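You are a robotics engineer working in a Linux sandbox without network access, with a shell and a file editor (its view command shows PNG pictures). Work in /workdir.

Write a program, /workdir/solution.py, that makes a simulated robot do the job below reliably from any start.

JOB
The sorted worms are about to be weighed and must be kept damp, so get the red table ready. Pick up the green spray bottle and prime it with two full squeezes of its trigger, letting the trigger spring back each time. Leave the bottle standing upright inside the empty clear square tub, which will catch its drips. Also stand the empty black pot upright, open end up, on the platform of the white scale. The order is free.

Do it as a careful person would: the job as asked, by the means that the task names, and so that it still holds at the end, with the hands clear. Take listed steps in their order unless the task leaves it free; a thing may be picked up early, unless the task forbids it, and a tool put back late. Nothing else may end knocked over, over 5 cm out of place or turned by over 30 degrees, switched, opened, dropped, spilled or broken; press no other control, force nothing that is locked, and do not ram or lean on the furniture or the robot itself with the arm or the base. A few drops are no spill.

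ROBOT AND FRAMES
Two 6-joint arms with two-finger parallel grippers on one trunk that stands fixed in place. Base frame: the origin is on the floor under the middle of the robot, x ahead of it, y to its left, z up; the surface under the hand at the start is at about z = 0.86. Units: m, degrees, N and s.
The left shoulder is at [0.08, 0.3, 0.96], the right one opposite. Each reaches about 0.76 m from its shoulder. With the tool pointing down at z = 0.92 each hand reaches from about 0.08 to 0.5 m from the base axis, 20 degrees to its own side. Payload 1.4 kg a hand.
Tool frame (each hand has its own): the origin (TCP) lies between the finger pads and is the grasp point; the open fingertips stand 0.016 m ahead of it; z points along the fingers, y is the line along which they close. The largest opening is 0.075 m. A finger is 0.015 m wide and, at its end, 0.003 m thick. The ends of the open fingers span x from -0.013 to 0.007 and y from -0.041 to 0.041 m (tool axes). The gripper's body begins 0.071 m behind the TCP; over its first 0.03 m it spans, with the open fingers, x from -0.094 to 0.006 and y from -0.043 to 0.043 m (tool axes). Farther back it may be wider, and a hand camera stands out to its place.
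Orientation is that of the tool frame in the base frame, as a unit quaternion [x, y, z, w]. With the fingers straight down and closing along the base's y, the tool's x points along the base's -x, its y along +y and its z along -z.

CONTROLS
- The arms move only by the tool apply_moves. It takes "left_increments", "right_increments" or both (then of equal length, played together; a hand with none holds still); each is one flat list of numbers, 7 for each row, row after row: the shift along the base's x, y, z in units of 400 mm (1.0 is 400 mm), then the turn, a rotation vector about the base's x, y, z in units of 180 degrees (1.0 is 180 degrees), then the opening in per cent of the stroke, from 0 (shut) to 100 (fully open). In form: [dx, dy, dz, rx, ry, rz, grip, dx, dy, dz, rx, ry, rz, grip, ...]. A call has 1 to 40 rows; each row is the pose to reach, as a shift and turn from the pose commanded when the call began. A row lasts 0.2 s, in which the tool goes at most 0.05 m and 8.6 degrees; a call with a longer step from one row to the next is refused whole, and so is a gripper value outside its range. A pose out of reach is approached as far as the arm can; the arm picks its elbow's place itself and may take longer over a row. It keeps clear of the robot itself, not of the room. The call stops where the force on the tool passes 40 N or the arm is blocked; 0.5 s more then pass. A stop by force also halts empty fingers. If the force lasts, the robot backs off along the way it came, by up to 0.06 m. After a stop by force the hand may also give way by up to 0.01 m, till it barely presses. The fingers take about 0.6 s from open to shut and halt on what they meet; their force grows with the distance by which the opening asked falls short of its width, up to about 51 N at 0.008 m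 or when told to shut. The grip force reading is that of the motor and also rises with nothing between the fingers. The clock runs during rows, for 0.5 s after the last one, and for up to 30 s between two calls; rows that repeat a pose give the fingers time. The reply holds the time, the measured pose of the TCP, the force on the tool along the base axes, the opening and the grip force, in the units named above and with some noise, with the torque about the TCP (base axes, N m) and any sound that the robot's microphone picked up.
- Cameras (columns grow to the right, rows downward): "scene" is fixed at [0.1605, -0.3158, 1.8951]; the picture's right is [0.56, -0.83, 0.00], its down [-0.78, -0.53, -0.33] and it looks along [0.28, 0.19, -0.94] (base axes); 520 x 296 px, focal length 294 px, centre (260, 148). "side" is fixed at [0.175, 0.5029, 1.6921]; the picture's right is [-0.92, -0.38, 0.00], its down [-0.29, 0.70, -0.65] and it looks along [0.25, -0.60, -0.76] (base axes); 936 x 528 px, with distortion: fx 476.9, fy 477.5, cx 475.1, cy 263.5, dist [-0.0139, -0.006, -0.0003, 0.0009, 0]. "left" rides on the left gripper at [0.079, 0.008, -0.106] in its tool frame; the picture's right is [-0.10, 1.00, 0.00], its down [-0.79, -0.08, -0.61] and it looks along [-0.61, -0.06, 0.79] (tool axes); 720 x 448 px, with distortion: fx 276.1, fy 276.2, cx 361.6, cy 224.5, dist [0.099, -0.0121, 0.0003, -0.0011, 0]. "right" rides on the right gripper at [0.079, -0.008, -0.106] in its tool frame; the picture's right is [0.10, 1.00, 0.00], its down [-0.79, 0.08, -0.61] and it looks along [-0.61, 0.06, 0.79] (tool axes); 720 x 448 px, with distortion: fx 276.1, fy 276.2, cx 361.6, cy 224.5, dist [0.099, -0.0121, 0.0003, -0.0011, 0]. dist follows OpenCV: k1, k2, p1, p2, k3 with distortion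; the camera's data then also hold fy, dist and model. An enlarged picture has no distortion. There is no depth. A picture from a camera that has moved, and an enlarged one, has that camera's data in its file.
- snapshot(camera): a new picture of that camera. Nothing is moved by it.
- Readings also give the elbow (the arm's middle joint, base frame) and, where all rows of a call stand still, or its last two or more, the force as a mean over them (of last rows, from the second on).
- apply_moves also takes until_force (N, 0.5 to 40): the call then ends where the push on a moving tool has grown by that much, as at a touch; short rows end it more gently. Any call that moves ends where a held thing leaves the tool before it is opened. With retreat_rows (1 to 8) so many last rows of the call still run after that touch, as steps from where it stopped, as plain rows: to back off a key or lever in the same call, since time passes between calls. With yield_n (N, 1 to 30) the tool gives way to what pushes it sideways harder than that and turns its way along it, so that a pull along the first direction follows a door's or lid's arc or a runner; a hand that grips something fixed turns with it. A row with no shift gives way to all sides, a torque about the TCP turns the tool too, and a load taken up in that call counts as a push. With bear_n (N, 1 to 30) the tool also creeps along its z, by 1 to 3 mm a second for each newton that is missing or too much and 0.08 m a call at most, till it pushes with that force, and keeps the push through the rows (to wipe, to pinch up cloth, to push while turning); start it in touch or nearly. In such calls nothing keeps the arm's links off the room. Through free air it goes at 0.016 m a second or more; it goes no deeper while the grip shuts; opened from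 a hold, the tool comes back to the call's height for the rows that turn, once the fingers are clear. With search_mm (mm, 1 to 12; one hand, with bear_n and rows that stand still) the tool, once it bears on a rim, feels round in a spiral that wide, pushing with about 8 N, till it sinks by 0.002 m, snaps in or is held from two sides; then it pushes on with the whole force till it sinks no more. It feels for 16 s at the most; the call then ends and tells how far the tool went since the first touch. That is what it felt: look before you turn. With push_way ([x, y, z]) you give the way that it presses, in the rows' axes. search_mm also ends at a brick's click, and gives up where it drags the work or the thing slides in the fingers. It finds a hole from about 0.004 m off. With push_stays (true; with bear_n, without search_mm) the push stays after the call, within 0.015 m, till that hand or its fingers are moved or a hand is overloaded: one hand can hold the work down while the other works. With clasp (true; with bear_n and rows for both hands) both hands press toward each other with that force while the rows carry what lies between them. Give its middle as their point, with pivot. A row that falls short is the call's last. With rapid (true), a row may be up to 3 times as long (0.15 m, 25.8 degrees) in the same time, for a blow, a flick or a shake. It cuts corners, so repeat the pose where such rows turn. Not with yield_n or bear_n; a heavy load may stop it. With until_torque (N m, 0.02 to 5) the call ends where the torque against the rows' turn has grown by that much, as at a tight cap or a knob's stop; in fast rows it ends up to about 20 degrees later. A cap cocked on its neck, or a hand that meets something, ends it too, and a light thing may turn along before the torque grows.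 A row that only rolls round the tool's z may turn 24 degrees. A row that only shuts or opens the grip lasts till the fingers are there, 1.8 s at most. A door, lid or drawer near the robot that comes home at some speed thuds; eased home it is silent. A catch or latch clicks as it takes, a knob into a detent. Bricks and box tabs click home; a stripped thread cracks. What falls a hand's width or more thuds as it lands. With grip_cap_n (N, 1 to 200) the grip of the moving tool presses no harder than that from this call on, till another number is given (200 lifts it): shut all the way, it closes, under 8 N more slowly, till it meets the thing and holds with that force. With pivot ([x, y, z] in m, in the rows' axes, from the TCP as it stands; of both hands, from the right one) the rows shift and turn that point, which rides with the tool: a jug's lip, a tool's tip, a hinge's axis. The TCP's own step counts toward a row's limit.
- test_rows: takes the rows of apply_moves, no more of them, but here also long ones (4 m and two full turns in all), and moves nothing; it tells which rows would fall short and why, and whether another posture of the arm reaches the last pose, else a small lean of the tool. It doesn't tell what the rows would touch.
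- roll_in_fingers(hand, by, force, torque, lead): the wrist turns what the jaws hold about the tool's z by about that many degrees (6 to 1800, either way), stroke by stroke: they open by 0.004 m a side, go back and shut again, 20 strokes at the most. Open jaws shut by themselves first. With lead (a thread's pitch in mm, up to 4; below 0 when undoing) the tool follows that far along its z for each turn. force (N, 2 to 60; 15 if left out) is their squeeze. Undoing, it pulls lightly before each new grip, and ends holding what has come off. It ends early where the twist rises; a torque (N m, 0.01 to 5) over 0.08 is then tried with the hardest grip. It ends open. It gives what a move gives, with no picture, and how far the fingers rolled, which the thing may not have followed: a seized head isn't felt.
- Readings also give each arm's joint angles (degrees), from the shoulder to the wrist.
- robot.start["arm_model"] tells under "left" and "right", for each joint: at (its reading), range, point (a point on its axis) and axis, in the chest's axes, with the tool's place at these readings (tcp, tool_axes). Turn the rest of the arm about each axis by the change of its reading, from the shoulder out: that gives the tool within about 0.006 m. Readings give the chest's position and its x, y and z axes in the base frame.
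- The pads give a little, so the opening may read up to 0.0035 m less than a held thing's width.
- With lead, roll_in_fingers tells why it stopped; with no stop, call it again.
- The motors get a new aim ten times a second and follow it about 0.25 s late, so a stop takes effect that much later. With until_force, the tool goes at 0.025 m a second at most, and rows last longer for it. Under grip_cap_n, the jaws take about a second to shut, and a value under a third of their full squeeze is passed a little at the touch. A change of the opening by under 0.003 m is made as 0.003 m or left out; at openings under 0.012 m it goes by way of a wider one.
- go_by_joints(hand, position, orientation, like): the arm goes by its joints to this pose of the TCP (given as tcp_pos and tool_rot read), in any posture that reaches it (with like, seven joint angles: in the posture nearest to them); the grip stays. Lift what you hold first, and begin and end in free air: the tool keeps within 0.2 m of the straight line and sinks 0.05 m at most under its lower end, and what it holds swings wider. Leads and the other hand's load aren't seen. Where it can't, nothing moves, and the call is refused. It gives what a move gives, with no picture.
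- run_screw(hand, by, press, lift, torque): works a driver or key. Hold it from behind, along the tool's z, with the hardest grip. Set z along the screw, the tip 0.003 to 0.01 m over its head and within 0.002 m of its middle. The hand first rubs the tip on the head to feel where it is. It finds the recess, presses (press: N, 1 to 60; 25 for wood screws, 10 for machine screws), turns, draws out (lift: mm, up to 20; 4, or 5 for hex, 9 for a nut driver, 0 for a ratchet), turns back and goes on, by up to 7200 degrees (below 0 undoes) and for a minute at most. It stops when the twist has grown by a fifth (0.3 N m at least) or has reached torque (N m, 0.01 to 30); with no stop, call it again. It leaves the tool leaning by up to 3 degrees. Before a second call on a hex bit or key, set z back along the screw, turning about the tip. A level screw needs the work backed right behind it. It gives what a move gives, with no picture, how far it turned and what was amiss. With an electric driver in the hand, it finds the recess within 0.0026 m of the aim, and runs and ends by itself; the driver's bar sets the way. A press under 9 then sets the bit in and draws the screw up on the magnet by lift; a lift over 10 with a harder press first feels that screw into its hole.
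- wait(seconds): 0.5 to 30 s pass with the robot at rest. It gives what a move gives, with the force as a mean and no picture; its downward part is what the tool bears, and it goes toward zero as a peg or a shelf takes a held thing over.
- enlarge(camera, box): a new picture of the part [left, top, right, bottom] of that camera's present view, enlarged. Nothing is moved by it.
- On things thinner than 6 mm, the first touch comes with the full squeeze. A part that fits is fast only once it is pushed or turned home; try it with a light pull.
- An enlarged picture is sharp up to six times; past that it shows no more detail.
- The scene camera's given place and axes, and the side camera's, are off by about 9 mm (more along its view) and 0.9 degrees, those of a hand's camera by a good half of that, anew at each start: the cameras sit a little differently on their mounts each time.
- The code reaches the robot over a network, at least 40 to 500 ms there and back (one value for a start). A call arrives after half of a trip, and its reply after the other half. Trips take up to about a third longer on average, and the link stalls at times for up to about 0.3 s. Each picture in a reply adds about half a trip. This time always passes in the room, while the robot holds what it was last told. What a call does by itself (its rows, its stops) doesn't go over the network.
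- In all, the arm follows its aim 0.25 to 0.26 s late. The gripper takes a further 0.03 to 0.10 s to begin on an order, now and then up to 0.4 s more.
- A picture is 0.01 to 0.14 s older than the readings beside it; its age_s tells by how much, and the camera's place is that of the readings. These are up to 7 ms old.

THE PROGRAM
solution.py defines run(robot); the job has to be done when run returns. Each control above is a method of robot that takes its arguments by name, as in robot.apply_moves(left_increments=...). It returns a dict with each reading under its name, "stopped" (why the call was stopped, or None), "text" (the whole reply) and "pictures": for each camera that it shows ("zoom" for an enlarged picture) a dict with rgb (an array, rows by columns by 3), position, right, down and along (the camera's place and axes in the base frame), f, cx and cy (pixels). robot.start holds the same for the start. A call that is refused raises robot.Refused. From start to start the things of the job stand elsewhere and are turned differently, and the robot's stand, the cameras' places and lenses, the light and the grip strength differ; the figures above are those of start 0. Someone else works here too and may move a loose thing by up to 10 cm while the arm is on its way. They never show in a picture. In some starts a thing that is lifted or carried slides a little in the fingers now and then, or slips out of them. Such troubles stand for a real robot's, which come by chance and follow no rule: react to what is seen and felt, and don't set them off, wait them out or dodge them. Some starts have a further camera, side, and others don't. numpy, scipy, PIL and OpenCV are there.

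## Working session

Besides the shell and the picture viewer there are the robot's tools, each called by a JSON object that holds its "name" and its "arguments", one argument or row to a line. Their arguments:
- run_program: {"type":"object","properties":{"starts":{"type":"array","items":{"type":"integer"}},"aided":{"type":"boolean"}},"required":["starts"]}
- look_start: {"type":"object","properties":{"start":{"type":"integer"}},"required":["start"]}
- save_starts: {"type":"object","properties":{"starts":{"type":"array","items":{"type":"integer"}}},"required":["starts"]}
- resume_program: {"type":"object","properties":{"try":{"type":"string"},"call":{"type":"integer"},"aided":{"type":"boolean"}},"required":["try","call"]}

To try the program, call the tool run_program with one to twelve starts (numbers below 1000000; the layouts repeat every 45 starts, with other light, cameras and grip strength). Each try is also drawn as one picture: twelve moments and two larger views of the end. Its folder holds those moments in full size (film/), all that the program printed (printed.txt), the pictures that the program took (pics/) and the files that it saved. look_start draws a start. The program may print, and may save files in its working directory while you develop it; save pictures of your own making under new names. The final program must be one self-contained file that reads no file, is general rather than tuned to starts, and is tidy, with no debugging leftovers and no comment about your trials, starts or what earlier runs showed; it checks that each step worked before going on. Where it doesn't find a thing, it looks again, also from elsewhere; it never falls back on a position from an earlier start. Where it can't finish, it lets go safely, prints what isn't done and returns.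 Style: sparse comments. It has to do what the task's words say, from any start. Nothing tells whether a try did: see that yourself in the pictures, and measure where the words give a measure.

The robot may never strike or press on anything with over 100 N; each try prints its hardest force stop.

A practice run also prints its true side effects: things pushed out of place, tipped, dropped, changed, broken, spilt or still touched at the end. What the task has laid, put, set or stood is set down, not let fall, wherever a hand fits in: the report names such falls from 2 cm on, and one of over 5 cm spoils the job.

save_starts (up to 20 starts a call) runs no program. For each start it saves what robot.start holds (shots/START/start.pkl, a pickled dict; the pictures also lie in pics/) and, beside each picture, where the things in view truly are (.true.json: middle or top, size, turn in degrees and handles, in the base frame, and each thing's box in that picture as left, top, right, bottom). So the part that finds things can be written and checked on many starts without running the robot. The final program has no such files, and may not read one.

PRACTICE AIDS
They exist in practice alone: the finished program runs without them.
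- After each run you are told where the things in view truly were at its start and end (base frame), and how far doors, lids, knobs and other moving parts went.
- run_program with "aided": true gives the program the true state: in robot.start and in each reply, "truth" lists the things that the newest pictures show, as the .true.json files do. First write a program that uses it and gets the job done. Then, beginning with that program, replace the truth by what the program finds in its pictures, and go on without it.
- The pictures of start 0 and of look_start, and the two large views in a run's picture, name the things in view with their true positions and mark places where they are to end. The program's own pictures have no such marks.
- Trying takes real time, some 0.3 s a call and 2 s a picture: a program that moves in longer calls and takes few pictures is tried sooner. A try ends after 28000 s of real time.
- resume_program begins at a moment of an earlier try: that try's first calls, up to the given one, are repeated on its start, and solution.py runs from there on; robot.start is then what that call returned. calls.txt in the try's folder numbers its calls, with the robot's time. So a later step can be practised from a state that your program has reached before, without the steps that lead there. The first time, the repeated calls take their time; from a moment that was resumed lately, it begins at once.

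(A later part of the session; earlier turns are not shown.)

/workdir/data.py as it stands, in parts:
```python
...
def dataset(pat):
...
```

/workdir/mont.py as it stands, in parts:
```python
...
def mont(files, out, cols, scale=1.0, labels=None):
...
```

{"name": "run_program", "arguments": {
  "starts": [2,3,7,8,9,12,14,21,27,31,44,52],
  "aided": true
}}

```text
start 2: the program ran to its end; ended at 34 s after 19 calls; force stops 0; side effects: none; picture: runs/010_start2/film.png
truly, at the start (base frame, m): water mister middle [0.821, -0.161, 0.972], turned -67.0 degrees; water mister trigger middle [0.809, -0.133, 1.04], turned to -0.0 degrees (shut 0.0, open 20.0); weigh tub top [0.522, -0.243, 0.864], turned 109.0 degrees; black pot middle [0.439, 0.328, 0.936], turned -95.0 degrees; scale platform top [0.587, 0.07, 0.889], turned 22.0 degrees; scale middle [0.596, 0.047, 0.875], turned 22.0 degrees; clear weighing tub middle [0.522, -0.243, 0.899], turned 109.0 degrees; scale power key middle [0.547, -0.047, 0.882], slid to -0.0 (shut 0.0, open 0.002); tare key middle [0.697, 0.015, 0.882], slid to -0.0 (shut 0.0, open 0.002)
truly, at the end (base frame, m): water mister middle [0.821, -0.161, 0.972], turned -67.0 degrees; water mister trigger middle [0.809, -0.133, 1.04], turned to -0.0 degrees (shut 0.0, open 20.0); weigh tub top [0.522, -0.243, 0.864], turned 109.0 degrees; black pot middle [0.439, 0.328, 0.936], turned -95.0 degrees; scale platform top [0.587, 0.07, 0.889], turned 22.0 degrees; scale middle [0.596, 0.047, 0.875], turned 22.0 degrees; scale power key middle [0.547, -0.047, 0.882], slid to -0.0 (shut 0.0, open 0.002)
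truly, parts that move: water mister trigger turns from 0 (shut) to 20 (open) degrees: -0 at the start, -0 to -0 on the way, -0 at the end; scale power key slides from 0 (shut) to 2 (open) mm: -0 at the start, -0 to -0 on the way, -0 at the end; tare key slides from 0 (shut) to 2 (open) mm: -0 at the start, -0 to -0 on the way, -0 at the end; small lamp turns from -30 (shut) to 30 (open) degrees: 0 at the start, 0 to 0 on the way, 0 at the end

start 3: the program ran to its end; ended at 30 s after 19 calls; force stops 0; side effects: none; picture: runs/010_start3/film.png
truly, at the start (base frame, m): water mister middle [0.744, -0.107, 0.972], turned 8.0 degrees; water mister trigger middle [0.713, -0.111, 1.04], turned to -0.0 degrees (shut 0.0, open 20.0); weigh tub top [0.462, -0.33, 0.864], turned -96.0 degrees; black pot middle [0.383, 0.167, 0.936], turned 9.0 degrees; scale platform top [0.652, 0.076, 0.889], turned 98.0 degrees; clear weighing tub middle [0.462, -0.33, 0.899], turned -96.0 degrees
truly, at the end (base frame, m): water mister middle [0.744, -0.107, 0.972], turned 8.0 degrees; water mister trigger middle [0.713, -0.111, 1.04], turned to -0.0 degrees (shut 0.0, open 20.0); weigh tub top [0.462, -0.33, 0.864], turned -96.0 degrees; black pot middle [0.383, 0.167, 0.936], turned 9.0 degrees; scale platform top [0.652, 0.076, 0.889], turned 98.0 degrees; scale middle [0.675, 0.08, 0.875], turned 98.0 degrees
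truly, parts that move: water mister trigger turns from 0 (shut) to 20 (open) degrees: -0 at the start, -0 to -0 on the way, -0 at the end; scale power key slides from 0 (shut) to 2 (open) mm: -0 at the start, -0 to -0 on the way, -0 at the end; tare key slides from 0 (shut) to 2 (open) mm: -0 at the start, -0 to -0 on the way, -0 at the end; small lamp turns from -30 (shut) to 30 (open) degrees: 0 at the start, 0 to 0 on the way, 0 at the end

start 7: the program ran to its end; ended at 40 s after 19 calls; force stops 0; side effects: none; picture: runs/010_start7/film.png
truly, at the start (base frame, m): water mister middle [0.571, -0.08, 0.972], turned 127.0 degrees; water mister trigger middle [0.589, -0.104, 1.04], turned to -0.0 degrees (shut 0.0, open 20.0); weigh tub top [0.374, -0.199, 0.864], turned -12.0 degrees; black pot middle [0.429, 0.246, 0.936], turned 49.0 degrees; scale platform top [0.628, 0.213, 0.889], turned 79.0 degrees; clear weighing tub middle [0.374, -0.199, 0.899], turned -12.0 degrees; scale middle [0.651, 0.209, 0.875], turned 79.0 degrees; tare key middle [0.734, 0.276, 0.882], slid to -0.0 (shut 0.0, open 0.002); scale power key middle [0.704, 0.117, 0.882], slid to -0.0 (shut 0.0, open 0.002)
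truly, at the end (base frame, m): water mister middle [0.571, -0.08, 0.972], turned 127.0 degrees; water mister trigger middle [0.589, -0.104, 1.04], turned to -0.0 degrees (shut 0.0, open 20.0); weigh tub top [0.374, -0.199, 0.864], turned -12.0 degrees; black pot middle [0.429, 0.246, 0.936], turned 49.0 degrees; scale platform top [0.628, 0.213, 0.889], turned 79.0 degrees; scale middle [0.651, 0.209, 0.875], turned 79.0 degrees; tare key middle [0.734, 0.276, 0.882], slid to -0.0 (shut 0.0, open 0.002); scale power key middle [0.704, 0.117, 0.882], slid to -0.0 (shut 0.0, open 0.002)
truly, parts that move: water mister trigger turns from 0 (shut) to 20 (open) degrees: -0 at the start, -0 to -0 on the way, -0 at the end; tare key slides from 0 (shut) to 2 (open) mm: -0 at the start, -0 to -0 on the way, -0 at the end; scale power key slides from 0 (shut) to 2 (open) mm: -0 at the start, -0 to -0 on the way, -0 at the end

start 8: the program ran to its end; ended at 32 s after 19 calls; force stops 0; side effects: none; picture: runs/010_start8/film.png
truly, at the start (base frame, m): water mister middle [0.816, -0.102, 0.972], turned 152.0 degrees; water mister trigger middle [0.843, -0.116, 1.04], turned to -0.0 degrees (shut 0.0, open 20.0); weigh tub top [0.555, -0.378, 0.864], turned 115.0 degrees; black pot middle [0.583, 0.282, 0.936], turned -131.0 degrees; scale platform top [0.553, -0.055, 0.889], turned -123.0 degrees; tare key middle [0.432, -0.072, 0.882], slid to -0.0 (shut 0.0, open 0.002); clear weighing tub middle [0.555, -0.378, 0.899], turned 115.0 degrees; scale power key middle [0.521, 0.064, 0.882], slid to -0.0 (shut 0.0, open 0.002); scale middle [0.533, -0.042, 0.875], turned -123.0 degrees
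truly, at the end (base frame, m): water mister middle [0.816, -0.102, 0.972], turned 152.0 degrees; water mister trigger middle [0.843, -0.116, 1.04], turned to -0.0 degrees (shut 0.0, open 20.0); weigh tub top [0.555, -0.378, 0.864], turned 115.0 degrees; black pot middle [0.583, 0.282, 0.936], turned -131.0 degrees; scale platform top [0.553, -0.055, 0.889], turned -123.0 degrees; scale power key middle [0.521, 0.064, 0.882], slid to -0.0 (shut 0.0, open 0.002); scale middle [0.533, -0.042, 0.875], turned -123.0 degrees; tare key middle [0.432, -0.072, 0.882], slid to -0.0 (shut 0.0, open 0.002)
truly, parts that move: water mister trigger turns from 0 (shut) to 20 (open) degrees: -0 at the start, -0 to -0 on the way, -0 at the end; tare key slides from 0 (shut) to 2 (open) mm: -0 at the start, -0 to -0 on the way, -0 at the end; scale power key slides from 0 (shut) to 2 (open) mm: -0 at the start, -0 to -0 on the way, -0 at the end

start 9: the program ran to its end; ended at 37 s after 19 calls; force stops 0; side effects: none; picture: runs/010_start9/film.png
truly, at the start (base frame, m): water mister middle [0.7, 0.139, 0.972], turned -170.0 degrees; water mister trigger middle [0.731, 0.144, 1.04], turned to -0.0 degrees (shut 0.0, open 20.0); weigh tub top [0.377, -0.141, 0.864], turned 36.0 degrees; black pot middle [0.391, 0.546, 0.936], turned 175.0 degrees; scale platform top [0.621, 0.366, 0.889], turned 170.0 degrees; clear weighing tub middle [0.377, -0.141, 0.899], turned 36.0 degrees; tare key middle [0.557, 0.471, 0.882], slid to -0.0 (shut 0.0, open 0.002); scale middle [0.625, 0.389, 0.875], turned 170.0 degrees
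truly, at the end (base frame, m): water mister middle [0.7, 0.139, 0.972], turned -170.0 degrees; water mister trigger middle [0.731, 0.144, 1.04], turned to -0.0 degrees (shut 0.0, open 20.0); weigh tub top [0.377, -0.141, 0.864], turned 36.0 degrees; black pot middle [0.405, 0.466, 0.936], turned 174.0 degrees; scale platform top [0.621, 0.366, 0.889], turned 170.0 degrees; tare key middle [0.557, 0.471, 0.882], slid to -0.0 (shut 0.0, open 0.002); scale middle [0.625, 0.389, 0.875], turned 170.0 degrees; scale power key middle [0.717, 0.443, 0.882], slid to -0.0 (shut 0.0, open 0.002)
truly, parts that move: water mister trigger turns from 0 (shut) to 20 (open) degrees: -0 at the start, -0 to -0 on the way, -0 at the end; tare key slides from 0 (shut) to 2 (open) mm: -0 at the start, -0 to -0 on the way, -0 at the end; small lamp turns from -30 (shut) to 30 (open) degrees: 0 at the start, 0 to 0 on the way, 0 at the end; scale power key slides from 0 (shut) to 2 (open) mm: -0 at the start, -0 to -0 on the way, -0 at the end

start 12: the program ran to its end; ended at 31 s after 19 calls; force stops 0; side effects: none; picture: runs/010_start12/film.png
truly, at the start (base frame, m): water mister middle [0.74, -0.225, 0.972], turned 173.0 degrees; water mister trigger middle [0.771, -0.229, 1.04], turned to -0.0 degrees (shut 0.0, open 20.0); weigh tub top [0.455, -0.407, 0.864], turned -31.0 degrees; black pot middle [0.448, 0.197, 0.936], turned -10.0 degrees; scale platform top [0.671, 0.046, 0.889], turned 67.0 degrees; clear weighing tub middle [0.455, -0.407, 0.899], turned -31.0 degrees; scale power key middle [0.724, -0.065, 0.882], slid to -0.0 (shut 0.0, open 0.002); scale middle [0.693, 0.036, 0.875], turned 67.0 degrees
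truly, at the end (base frame, m): water mister middle [0.74, -0.225, 0.972], turned 173.0 degrees; water mister trigger middle [0.771, -0.229, 1.04], turned to -0.0 degrees (shut 0.0, open 20.0); weigh tub top [0.455, -0.407, 0.864], turned -31.0 degrees; black pot middle [0.448, 0.197, 0.936], turned -10.0 degrees; scale platform top [0.671, 0.046, 0.889], turned 67.0 degrees; scale middle [0.693, 0.036, 0.875], turned 67.0 degrees; clear weighing tub middle [0.455, -0.407, 0.899], turned -31.0 degrees
truly, parts that move: water mister trigger turns from 0 (shut) to 20 (open) degrees: -0 at the start, -0 to -0 on the way, -0 at the end; scale power key slides from 0 (shut) to 2 (open) mm: -0 at the start, -0 to -0 on the way, -0 at the end; tare key slides from 0 (shut) to 2 (open) mm: -0 at the start, -0 to -0 on the way, -0 at the end; small lamp turns from -30 (shut) to 30 (open) degrees: 0 at the start, 0 to 0 on the way, 0 at the end
blocked -0.01434480636792388

start 14: the program ran to its end; ended at 36 s after 19 calls; force stops 0; side effects: none; picture: runs/010_start14/film.png
truly, at the start (base frame, m): water mister middle [0.64, -0.11, 0.972], turned 169.0 degrees; water mister trigger middle [0.67, -0.115, 1.04], turned to -0.0 degrees (shut 0.0, open 20.0); weigh tub top [0.44, -0.305, 0.864], turned 71.0 degrees; black pot middle [0.341, 0.209, 0.936], turned 2.0 degrees; scale platform top [0.643, 0.096, 0.889], turned -22.0 degrees; clear weighing tub middle [0.44, -0.305, 0.899], turned 71.0 degrees; scale middle [0.634, 0.073, 0.875], turned -22.0 degrees; tare key middle [0.683, -0.021, 0.882], slid to -0.0 (shut 0.0, open 0.002)
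truly, at the end (base frame, m): water mister middle [0.64, -0.11, 0.972], turned 169.0 degrees; water mister trigger middle [0.67, -0.115, 1.04], turned to -0.0 degrees (shut 0.0, open 20.0); weigh tub top [0.44, -0.305, 0.864], turned 71.0 degrees; black pot middle [0.329, 0.2, 0.936], turned 3.0 degrees; scale platform top [0.643, 0.096, 0.889], turned -22.0 degrees; scale power key middle [0.533, 0.041, 0.882], slid to -0.0 (shut 0.0, open 0.002)
truly, parts that move: water mister trigger turns from 0 (shut) to 20 (open) degrees: -0 at the start, -0 to -0 on the way, -0 at the end; tare key slides from 0 (shut) to 2 (open) mm: -0 at the start, -0 to -0 on the way, -0 at the end; scale power key slides from 0 (shut) to 2 (open) mm: -0 at the start, -0 to -0 on the way, -0 at the end

start 21: the program ran to its end; ended at 31 s after 19 calls; force stops 0; side effects: none; picture: runs/010_start21/film.png
truly, at the start (base frame, m): water mister middle [0.707, -0.218, 0.972], turned 166.0 degrees; water mister trigger middle [0.737, -0.226, 1.04], turned to -0.0 degrees (shut 0.0, open 20.0); weigh tub top [0.417, -0.291, 0.864], turned 114.0 degrees; black pot middle [0.487, 0.231, 0.936], turned -143.0 degrees; scale platform top [0.677, -0.027, 0.889], turned -11.0 degrees; clear weighing tub middle [0.417, -0.291, 0.899], turned 114.0 degrees
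truly, at the end (base frame, m): water mister middle [0.707, -0.218, 0.972], turned 166.0 degrees; water mister trigger middle [0.737, -0.226, 1.04], turned to -0.0 degrees (shut 0.0, open 20.0); weigh tub top [0.417, -0.291, 0.864], turned 114.0 degrees; black pot middle [0.487, 0.231, 0.936], turned -143.0 degrees; scale platform top [0.677, -0.027, 0.889], turned -11.0 degrees
truly, parts that move: water mister trigger turns from 0 (shut) to 20 (open) degrees: -0 at the start, -0 to -0 on the way, -0 at the end; scale power key slides from 0 (shut) to 2 (open) mm: -0 at the start, -0 to -0 on the way, -0 at the end; tare key slides from 0 (shut) to 2 (open) mm: -0 at the start, -0 to -0 on the way, -0 at the end

start 27: the program ran to its end; ended at 31 s after 19 calls; force stops 0; side effects: none; picture: runs/010_start27/film.png
truly, at the start (base frame, m): water mister middle [0.713, -0.106, 0.972], turned 124.0 degrees; water mister trigger middle [0.73, -0.131, 1.04], turned to -0.0 degrees (shut 0.0, open 20.0); weigh tub top [0.459, -0.298, 0.864], turned 70.0 degrees; black pot middle [0.486, 0.284, 0.936], turned 98.0 degrees; scale platform top [0.453, 0.05, 0.889], turned 41.0 degrees; clear weighing tub middle [0.459, -0.298, 0.899], turned 70.0 degrees; scale power key middle [0.452, -0.073, 0.882], slid to -0.0 (shut 0.0, open 0.002); scale middle [0.469, 0.032, 0.875], turned 41.0 degrees; tare key middle [0.575, 0.034, 0.882], slid to -0.0 (shut 0.0, open 0.002)
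truly, at the end (base frame, m): water mister middle [0.713, -0.106, 0.972], turned 124.0 degrees; water mister trigger middle [0.73, -0.131, 1.04], turned to -0.0 degrees (shut 0.0, open 20.0); weigh tub top [0.456, -0.297, 0.864], turned 71.0 degrees; black pot middle [0.486, 0.284, 0.936], turned 98.0 degrees; scale platform top [0.453, 0.05, 0.889], turned 41.0 degrees; scale middle [0.469, 0.032, 0.875], turned 41.0 degrees; tare key middle [0.575, 0.034, 0.882], slid to -0.0 (shut 0.0, open 0.002)
truly, parts that move: water mister trigger turns from 0 (shut) to 20 (open) degrees: -0 at the start, -0 to -0 on the way, -0 at the end; scale power key slides from 0 (shut) to 2 (open) mm: -0 at the start, -0 to -0 on the way, -0 at the end; tare key slides from 0 (shut) to 2 (open) mm: -0 at the start, -0 to -0 on the way, -0 at the end

start 31: the program ran to its end; ended at 36 s after 19 calls; force stops 0; side effects: none; picture: runs/010_start31/film.png
truly, at the start (base frame, m): water mister middle [0.711, -0.038, 0.972], turned 161.0 degrees; water mister trigger middle [0.74, -0.047, 1.04], turned to -0.0 degrees (shut 0.0, open 20.0); weigh tub top [0.523, -0.24, 0.864], turned 1.0 degrees; black pot middle [0.617, 0.332, 0.936], turned 166.0 degrees; scale platform top [0.5, 0.068, 0.889], turned 89.0 degrees; clear weighing tub middle [0.523, -0.24, 0.899], turned 1.0 degrees; tare key middle [0.593, 0.148, 0.882], slid to -0.0 (shut 0.0, open 0.002); scale middle [0.523, 0.068, 0.875], turned 89.0 degrees; scale power key middle [0.591, -0.014, 0.882], slid to -0.0 (shut 0.0, open 0.002)
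truly, at the end (base frame, m): water mister middle [0.711, -0.038, 0.972], turned 161.0 degrees; water mister trigger middle [0.74, -0.047, 1.04], turned to -0.0 degrees (shut 0.0, open 20.0); black pot middle [0.617, 0.332, 0.936], turned 166.0 degrees; scale platform top [0.5, 0.068, 0.889], turned 89.0 degrees; tare key middle [0.593, 0.148, 0.882], slid to -0.0 (shut 0.0, open 0.002); scale middle [0.523, 0.068, 0.875], turned 89.0 degrees; scale power key middle [0.591, -0.014, 0.882], slid to -0.0 (shut 0.0, open 0.002)
truly, parts that move: water mister trigger turns from 0 (shut) to 20 (open) degrees: -0 at the start, -0 to -0 on the way, -0 at the end; tare key slides from 0 (shut) to 2 (open) mm: -0 at the start, -0 to -0 on the way, -0 at the end; scale power key slides from 0 (shut) to 2 (open) mm: -0 at the start, -0 to -0 on the way, -0 at the end

start 44: the program ran to its end; ended at 34 s after 19 calls; force stops 0; side effects: none; picture: runs/010_start44/film.png
truly, at the start (base frame, m): water mister middle [0.671, -0.084, 0.972], turned 109.0 degrees; water mister trigger middle [0.681, -0.113, 1.04], turned to -0.0 degrees (shut 0.0, open 20.0); weigh tub top [0.481, -0.261, 0.864], turned 132.0 degrees; black pot middle [0.451, 0.362, 0.936], turned 146.0 degrees; scale platform top [0.772, 0.118, 0.889], turned 155.0 degrees; clear weighing tub middle [0.481, -0.261, 0.899], turned 132.0 degrees; tare key middle [0.737, 0.236, 0.882], slid to -0.0 (shut 0.0, open 0.002); scale middle [0.782, 0.139, 0.875], turned 155.0 degrees
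truly, at the end (base frame, m): water mister middle [0.671, -0.084, 0.972], turned 109.0 degrees; water mister trigger middle [0.681, -0.113, 1.04], turned to -0.0 degrees (shut 0.0, open 20.0); weigh tub top [0.481, -0.261, 0.864], turned 132.0 degrees; black pot middle [0.451, 0.362, 0.936], turned 146.0 degrees; scale platform top [0.772, 0.118, 0.889], turned 155.0 degrees
truly, parts that move: water mister trigger turns from 0 (shut) to 20 (open) degrees: -0 at the start, -0 to -0 on the way, -0 at the end; tare key slides from 0 (shut) to 2 (open) mm: -0 at the start, -0 to -0 on the way, -0 at the end; small lamp turns from -30 (shut) to 30 (open) degrees: 0 at the start, 0 to 0 on the way, 0 at the end; scale power key slides from 0 (shut) to 2 (open) mm: -0 at the start, -0 to -0 on the way, -0 at the end

start 52: the program ran to its end; ended at 34 s after 19 calls; force stops 0; side effects: none; picture: runs/010_start52/film.png
truly, at the start (base frame, m): water mister middle [0.571, -0.08, 0.972], turned 127.0 degrees; water mister trigger middle [0.589, -0.104, 1.04], turned to -0.0 degrees (shut 0.0, open 20.0); weigh tub top [0.374, -0.199, 0.864], turned -12.0 degrees; black pot middle [0.429, 0.246, 0.936], turned 49.0 degrees; scale platform top [0.628, 0.213, 0.889], turned 79.0 degrees; clear weighing tub middle [0.374, -0.199, 0.899], turned -12.0 degrees; scale middle [0.651, 0.209, 0.875], turned 79.0 degrees; tare key middle [0.734, 0.276, 0.882], slid to -0.0 (shut 0.0, open 0.002); scale power key middle [0.704, 0.117, 0.882], slid to -0.0 (shut 0.0, open 0.002)
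truly, at the end (base frame, m): water mister middle [0.571, -0.08, 0.972], turned 127.0 degrees; water mister trigger middle [0.589, -0.104, 1.04], turned to -0.0 degrees (shut 0.0, open 20.0); weigh tub top [0.374, -0.199, 0.864], turned -12.0 degrees; black pot middle [0.429, 0.246, 0.936], turned 49.0 degrees; scale platform top [0.628, 0.213, 0.889], turned 79.0 degrees; scale middle [0.651, 0.209, 0.875], turned 79.0 degrees; scale power key middle [0.704, 0.117, 0.882], slid to -0.0 (shut 0.0, open 0.002); clear weighing tub middle [0.374, -0.199, 0.899], turned -12.0 degrees; tare key middle [0.734, 0.276, 0.882], slid to -0.0 (shut 0.0, open 0.002)
truly, parts that move: water mister trigger turns from 0 (shut) to 20 (open) degrees: -0 at the start, -0 to -0 on the way, -0 at the end; tare key slides from 0 (shut) to 2 (open) mm: -0 at the start, -0 to -0 on the way, -0 at the end; scale power key slides from 0 (shut) to 2 (open) mm: -0 at the start, -0 to -0 on the way, -0 at the end
```

```bash
cd /workdir; ls; wc -l *.py
```

```text
data.py
e1.py
e2.py
e3.py
kin.py
mont.py
mot.py
pics
runs
shots
solution.py
start0
summ.py
t.py
util.py
view
   15 data.py
   20 e1.py
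   18 e2.py
   43 e3.py
   41 kin.py
   13 mont.py
   91 mot.py
  175 solution.py
   14 summ.py
   10 t.py
   17 util.py
  457 total
```

```bash
cd /workdir; cat kin.py; cat mot.py; cat e3.py; cat util.py data.py mont.py
```

```text
import numpy as np
from scipy.spatial.transform import Rotation as Rot
norm=np.linalg.norm
def rot(axis, a):
    x,y,z=axis; c,s=np.cos(a),np.sin(a); C=1-c
    return np.array([[c+x*x*C,x*y*C-z*s,x*z*C+y*s],[y*x*C+z*s,c+y*y*C,y*z*C-x*s],[z*x*C-y*s,z*y*C+x*s,c+z*z*C]])
def expm(w):
    a=norm(w)
    return rot(np.asarray(w)/a,a) if a>1e-9 else np.eye(3)
def logm(R):
    return Rot.from_matrix(R).as_rotvec()
def rz(deg):
    return rot((0,0,1),np.radians(deg))
def tool(heading,pitch,roll=0):
    return rz(heading)@rot((0,1,0),np.radians(90+pitch))@rz(roll)
class Kin:
    def __init__(s,start,hand):
        m=start['arm_model'][hand]; P=np.array(m['point'])@np.array(start['chest axes'])+start['chest position']
        tcp=np.array(m['tcp'])@np.array(start['chest axes'])+start['chest position']; A=np.array(m['tool_axes'])
        s.base=np.array([P[0,0],P[0,1],P[1,2]]); s.l0=norm(P[1,:2]-P[0,:2])
        s.l1=norm(P[3]-P[1]); s.l2=norm(P[4]-P[3])
        wrist=P[6]+A[2]*((P[5]-P[6])@A[2]); s.l3=norm(wrist-P[4]); s.off=A@(tcp-wrist)
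        s.bend=np.degrees(np.arccos((P[3]-P[1])@(P[4]-P[3])/s.l1/s.l2))-m['at'][3]
        r=np.array(m['range'])
        s.lim=np.array([[-140,140],r[1],[0,r[3,1]+s.bend],r[4]-s.bend,r[5]-90,r[6]],float)
    def ik(s,p,R):
        w=p-R@s.off-s.base; yaw=np.degrees(np.arctan2(w[1],w[0])); Y=rz(yaw); z=Y.T@R[:,2]
        side=np.arcsin(np.clip(z[1],-1,1)); lean=np.arctan2(z[0],z[2])
        if lean<-1: lean+=2*np.pi
        u=np.hypot(w[0],w[1])-s.l0-s.l3*np.sin(lean); v=w[2]-s.l3*np.cos(lean); d=np.hypot(u,v)
        e=np.arccos(np.clip((d*d-s.l1**2-s.l2**2)/(2*s.l1*s.l2),-1,1))
        a=np.arctan2(u,v)-np.arctan2(s.l2*np.sin(e),s.l1+s.l2*np.cos(e))
        M=(Y@rot((0,1,0),lean)@rot((1,0,0),-side)).T@R
        q=np.r_[yaw,np.degrees([a,e,lean-a-e,side,np.arctan2(M[1,0],M[0,0])])]
        room=np.minimum(q-s.lim[:,0],s.lim[:,1]-q); room[2]=min((s.l1+s.l2-d)*1000,s.lim[2,1]-q[2])
        return q,room.min()
    def fk(s,q,links=False):
        a=np.radians(np.cumsum(q[1:4])); Y=rz(q[0])
        P=np.cumsum([[s.l0,0,0]]+[[l*np.sin(t),0,l*np.cos(t)] for l,t in zip((s.l1,s.l2,s.l3),a)],axis=0)@Y.T+s.base
        R=Y@rot((0,1,0),a[2])@rot((1,0,0),-np.radians(q[4]))@rz(q[5])
        return (P[3]+R@s.off,R,P) if links else (P[3]+R@s.off,R)
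TABLE=0.86
UP=np.array([0,0,1.0])
def heading(deg):
    return np.array([np.cos(np.radians(deg)),np.sin(np.radians(deg)),0])
def wrap(deg):
    return (deg+180)%360-180
HAND_BALLS=np.array([[-0.044,0,-0.125,0.04],[0.079,0,-0.115,0.022],[0.04,0,-0.115,0.012],[0.01,0,-0.115,0.012]]
    +[[x,y,-0.083,0.03] for x in(-0.018,-0.07) for y in(-0.035,0.035)]
    +[[x,s*y,z,r] for s in(-1,1) for x,y,z,r in((-0.003,0.035,0.005,0.012),(-0.016,0.035,-0.018,0.022),(-0.028,0.035,-0.045,0.033))])
def balls(kin,q):
    p,R,P=kin.fk(q,True)
    links=[P[i]+(P[i+1]-P[i])*t for i,ts in enumerate(((0.2,0.45,0.7),(0,0.25,0.5,0.75),(0,1))) for t in ts]
    motor=P[3]+0.06*rz(q[0])@rot((0,1,0),np.radians(sum(q[1:4])-90))@UP
    return np.vstack([np.column_stack([links+[motor],np.full(10,0.045)]),np.column_stack([p+HAND_BALLS[:,:3]@R.T,HAND_BALLS[:,3]])])
def gap(B,blocks):
    least=(B[:,2]-B[:,3]).min()-TABLE
    for x,y,yaw,hx,hy,r,top in blocks:
        d=np.abs((B[:,:2]-[x,y])@rz(yaw)[:2,:2])-[hx,hy]
        flat=np.maximum(norm(np.maximum(d,0),axis=1)-r,0)
        least=min(least,(np.hypot(flat,np.maximum(B[:,2]-top,0))-B[:,3]).min())
    return least
LOG=[]
class Arm:
    def __init__(s,robot,hand):
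        s.robot=robot; s.hand=hand; s.kin=Kin(robot.start,hand); s.read(robot.start); s.side=1 if hand=='left' else -1
        s.cp,s.cR=s.p.copy(),s.R.copy(); s.grip=100
    def read(s,o):
        h=s.hand; s.last=o
        s.p=np.array(o[h+'_tcp_pos'])
        s.R=Rot.from_quat(o[h+'_tool_rot']).as_matrix(); s.opening=o[h+'_opening']; s.force=np.array(o[h+'_ft_force'])
        s.q=s.kin.ik(s.p,s.R)[0]
    def play(s,poses,grip=None,**kw):
        if grip is not None: s.grip=grip
        for i in range(0,len(poses),40):
            part=poses[i:i+40]; rows=[]; q0=s.q
            for p,R in part: rows+=[*((p-s.cp)/0.4),*(logm(R@s.cR.T)/np.pi),s.grip]
            o=s.robot.apply_moves(**{s.hand+'_increments':[float(v) for v in rows]},**kw)
            way=[(s.cp,s.cR)]+part; s.read(o); s.cp,s.cR=part[-1]
            LOG.append(dict(hand=s.hand,q0=q0,q=s.q,cmd=np.array([s.kin.ik(*w)[0] for w in way]),text=o['text'],force=s.force))
            if 'out of reach' in o['text']: print([l for l in o['text'].split('\n') if 'reach' in l])
            if o['stopped']:
                print('STOP',o['stopped'][:90])
                s.cp,s.cR=min(way,key=lambda w:norm(w[0]-s.p)+0.1*norm(logm(w[1]@s.R.T))); break
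        return o
    def line(s,p,R=None,step=0.03,turn=6,hold=0,**kw):
        R=s.cR if R is None else R; p=np.array(p,float); w=logm(R@s.cR.T)
        n=max(1,int(np.ceil(max(norm(p-s.cp)/step,np.degrees(norm(w))/turn))))
        poses=[(s.cp+(p-s.cp)*t,expm(w*t)@s.cR) for t in np.arange(1,n+1)/n]
        return s.play(poses+poses[-1:]*hold,**kw)
    def sweep(s,qs,step=0.035):
        out=[]
        for q0,q1 in zip(qs,qs[1:]):
            P=[s.kin.fk(q0+(q1-q0)*t) for t in np.linspace(0,1,9)]
            n=int(np.ceil(8*max(max(norm(a[0]-b[0])/step,norm(logm(a[1]@b[1].T))/(3.5*step)) for a,b in zip(P,P[1:]))+1e-6))
            out+=[q0+(q1-q0)*t for t in np.arange(1,n+1)/n]
        return out
    def raised(s,p,R,z):
        for lean in range(0,80,5):
            y=np.cross(UP,(p-s.kin.base)); y/=norm(y)
            q,room=s.kin.ik(np.array([p[0],p[1],max(z,p[2])]),rot(y,-np.radians(lean))@R)
            if room>2: return q
    def travel(s,p,R,blocks,**kw):
        q0=s.kin.ik(s.cp,s.cR)[0]; q1,room=s.kin.ik(np.array(p),R)
        if room<0: print('unreachable',room); return False
        need=min(0.03,gap(balls(s.kin,q0),blocks)-0.003,gap(balls(s.kin,q1),blocks)-0.003); best=None
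        for z in (0,1.05,1.1,1.15,1.2,1.25):
            via=[q for q in (s.raised(s.cp,s.cR,z),s.raised(p,R,z)) if q is not None] if z else []
            path=s.sweep([q0]+via+[q1]); g=min(gap(balls(s.kin,q),blocks) for q in path)
            if best is None or g>best[0]: best=g,path,z
            if g>=need: break
        if best[0]<0: print('blocked',best[0]); return False
        s.play([s.kin.fk(q) for q in best[1]],**kw); return True
    def rise(s):
        q=s.kin.ik(s.cp,s.cR)[0]
        back=-heading(q[0])
        qs=[q]+[s.raised(s.cp+back*0.25*(z-s.cp[2]),s.cR,z) for z in (0.94,1.0,1.06,1.12) if z>s.cp[2]]
        s.play([s.kin.fk(q) for q in s.sweep(qs+[s.kin.ik(*s.home())[0]])])
    def home(s):
        h=70*s.side
        return s.kin.base+0.32*heading(h)+0.16*UP,tool(h,30)
def cam_in_tool(start,hand):
    p=start['pictures'][hand]; R=Rot.from_quat(start[hand+'_tool_rot']).as_matrix()
    return R.T@(p['position']-start[hand+'_tcp_pos']), R.T@np.column_stack([p['right'],p['down'],p['along']])
def proj(p, X):
    d=np.asarray(X)-p['position']
    z=d@p['along']
    return np.array([p['cx']+p['f']*(d@p['right'])/z, p['cy']+p['f']*(d@p['down'])/z]), z
def zoom(robot,cam,p,X,r):
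    u,z=proj(p,X); h=r*p['f']/z; H,W=p['rgb'].shape[:2]
    try: return robot.enlarge(camera=cam,box=[int(max(0,u[0]-h)),int(max(0,u[1]-h)),int(min(W,u[0]+h)),int(min(H,u[1]+h))])['pictures']['zoom']
    except robot.Refused as e: print(e)
import pickle
def run(robot):
    np.set_printoptions(precision=3,suppress=True,linewidth=200)
    s=robot.start
    T={t['name']:t for t in s['truth']}
    R=Arm(robot,'right'); L=Arm(robot,'left')
    R.rise(); L.rise()
    D={'truth':T,'start':{k:v for k,v in s.items() if k!='pictures'},'cams':{h:cam_in_tool(s,h) for h in('left','right')},'pics':[]}
    def keep(tag,p,arm=None):
        if p is None: return
        D['pics'].append(dict(tag=tag,meta={k:v for k,v in p.items() if k!='rgb'},pose={a.hand:(a.p,a.R,a.q,a.opening) for a in(L,R)}))
    def snap(c):
        o=robot.snapshot(camera=c)
        for t in o.get('truth',[]): T[t['name']]=t
        return o['pictures'][c]
    for c in ('scene','side'):
        if c not in s['pictures']: continue
        p=snap(c); keep(c,p)
        for n,r in (('water mister',0.16),('black pot',0.15),('scale platform',0.19),('clear weighing tub',0.17)):
            if n in T: keep(c+':'+n,zoom(robot,c,p,T[n].get('centre',T[n].get('top')),r))
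    b=T['water mister']; neck=np.array(b['centre'])+0.01*heading(b['yaw']); neck[2]=TABLE
    pot=np.array(T['black pot']['centre']); pot[2]=TABLE
    tub=T['clear weighing tub']; sc=T['scale platform']
    blocks=[(*neck[:2],0,0,0,0.06,1.085),(*pot[:2],0,0,0,0.067,1.013),(*tub['centre'][:2],tub['yaw'],0.062,0.062,0.03,0.938),(*sc['top'][:2],sc['yaw'],0.105,0.12,0,0.89)]
    d=neck-R.kin.base; rad=np.degrees(np.arctan2(d[1],d[0])); al=wrap(b['yaw']+180-rad)
    rng=np.random.default_rng(int(abs(b['yaw'])*7+s['pictures']['scene']['f']*10))
    def tryview(arm,tag,cands):
        for p,Rm in cands:
            q,room=arm.kin.ik(p,Rm)
            if room>3 and gap(balls(arm.kin,q),blocks)>0.018 and arm.travel(p,Rm,blocks):
                keep(tag,snap(arm.hand)); return
        print('no view',tag)
    hs=sorted(range(-60,61,5),key=lambda h:min(abs(wrap(al-h)),abs(wrap(al-h+180))))
    tryview(R,'head',[(neck+0.21*UP-0.11*heading(rad+h),tool(rad+h,pt)) for pt in (25,15) for h in hs])
    hs=sorted(range(-60,61,5),key=lambda h:abs(abs(wrap(al-h))-90))
    tryview(R,'neck',[(neck+z*UP-0.10*tool(rad+h,0)[:,2],tool(rad+h,0)) for z in (0.145,0.17,0.2) for h in hs])
    R.travel(*R.home(),blocks)
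    d=pot-L.kin.base; rad=np.degrees(np.arctan2(d[1],d[0]))
    for pitch in (rng.choice([20,35,45]),):
        sd=rng.choice([-1,1])
        tryview(L,'pot',[(pot+0.195*UP+sd*0.06*heading(rad+90)-bk*heading(rad),tool(rad,pitch)) for bk in (0.09,0.06,0.03,0)])
    D['log']=LOG
    pickle.dump(D,open('data.pkl','wb'))
import json, cv2, numpy as np
from kin import *
def load(f):
    p=json.load(open(f[:-4]+'.json'))
    for k in ['position','right','down','along','dist']:
        if k in p: p[k]=np.array(p[k])
    p['rgb']=cv2.imread(f)[:,:,::-1].copy(); return p
def project(p,X):
    d=np.asarray(X,float)-p['position']; z=d@p['along']; x=d@p['right']/z; y=d@p['down']/z
    if 'dist' in p:
        k1,k2,p1,p2,k3=p['dist']; r=x*x+y*y; g=1+r*(k1+r*(k2+r*k3))
        x,y=x*g+2*p1*x*y+p2*(r+2*x*x),y*g+p1*(r+2*y*y)+2*p2*x*y
    return np.stack([p['cx']+p['f']*x,p['cy']+p.get('fy',p['f'])*y],-1)
def turn(p,w,t=(0,0,0)):
    q=dict(p); R=expm(w)
    for k in ['right','down','along']: q[k]=R@p[k]
    q['position']=p['position']+t; return q
from util import *
import pickle,glob
def dataset(pat):
    for d in sorted(glob.glob(f'runs/{pat}')):
        try: D=pickle.load(open(d+'/data.pkl','rb'))
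        except FileNotFoundError: continue
        fs=[f for f in sorted(glob.glob(d+'/pics/*.png')) if not f.split('/')[-1].startswith('000')]
        assert len(fs)==len(D['pics']),(d,len(fs),len(D['pics']))
        D['by']={}
        for f,p in zip(fs,D['pics']): p['file']=f; D['by'][p['tag']]=p
        D['name']=d.split('start')[-1]
        yield D
def pic(D,tag):
    p=D['by'].get(tag)
    if p: return dict(p['meta'],rgb=cv2.imread(p['file'])[:,:,::-1].copy())
import sys, cv2, numpy as np
def mont(files, out, cols, scale=1.0, labels=None):
    ims=[]
    for i,f in enumerate(files):
        im=cv2.imread(f) if isinstance(f,str) else f.copy()
        if scale!=1: im=cv2.resize(im,None,fx=scale,fy=scale,interpolation=cv2.INTER_AREA if scale<1 else cv2.INTER_CUBIC)
        if labels: cv2.putText(im,str(labels[i]),(4,16),0,0.55,(0,255,255),2)
        ims.append(im)
    h=max(i.shape[0] for i in ims); w=max(i.shape[1] for i in ims)
    rows=(len(ims)+cols-1)//cols
    M=np.zeros((rows*h,cols*w,3),np.uint8)
    for k,im in enumerate(ims): M[k//cols*h:k//cols*h+im.shape[0],k%cols*w:k%cols*w+im.shape[1]]=im
    cv2.imwrite(out,M)
```

View /workdir/start0/pics/000_side.png

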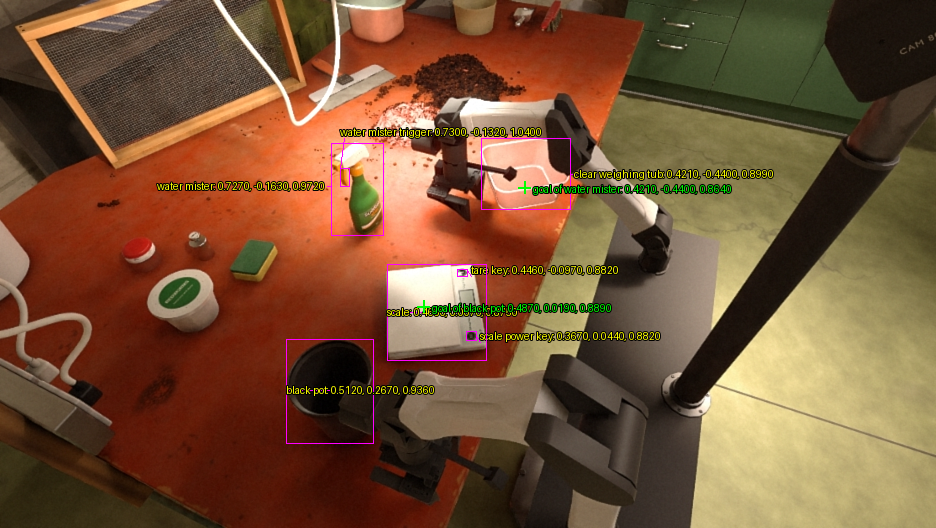

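```bash
cd /workdir; cat > v1.py <<'E'
from data import *; from mont import mont
Ds=list(dataset('009*'))+list(dataset('01*'))
print([D['name'] for D in Ds])
for tag,name,cols,sc in (('scene','scene',3,1.0),('head','head',3,0.7),('neck','neck',3,0.7),('pot','pot',3,0.7)):
    fs=[(D['by'][tag]['file'],D['name']) for D in Ds if tag in D['by']]
    mont([f for f,_ in fs],f'view/m_{name}.png',cols,sc,[n for _,n in fs])
E
python3 v1.py
```

```text
['0', '1', '4', '12', '14', '2', '21', '27', '3', '31', '44', '52', '7', '8', '9']
```

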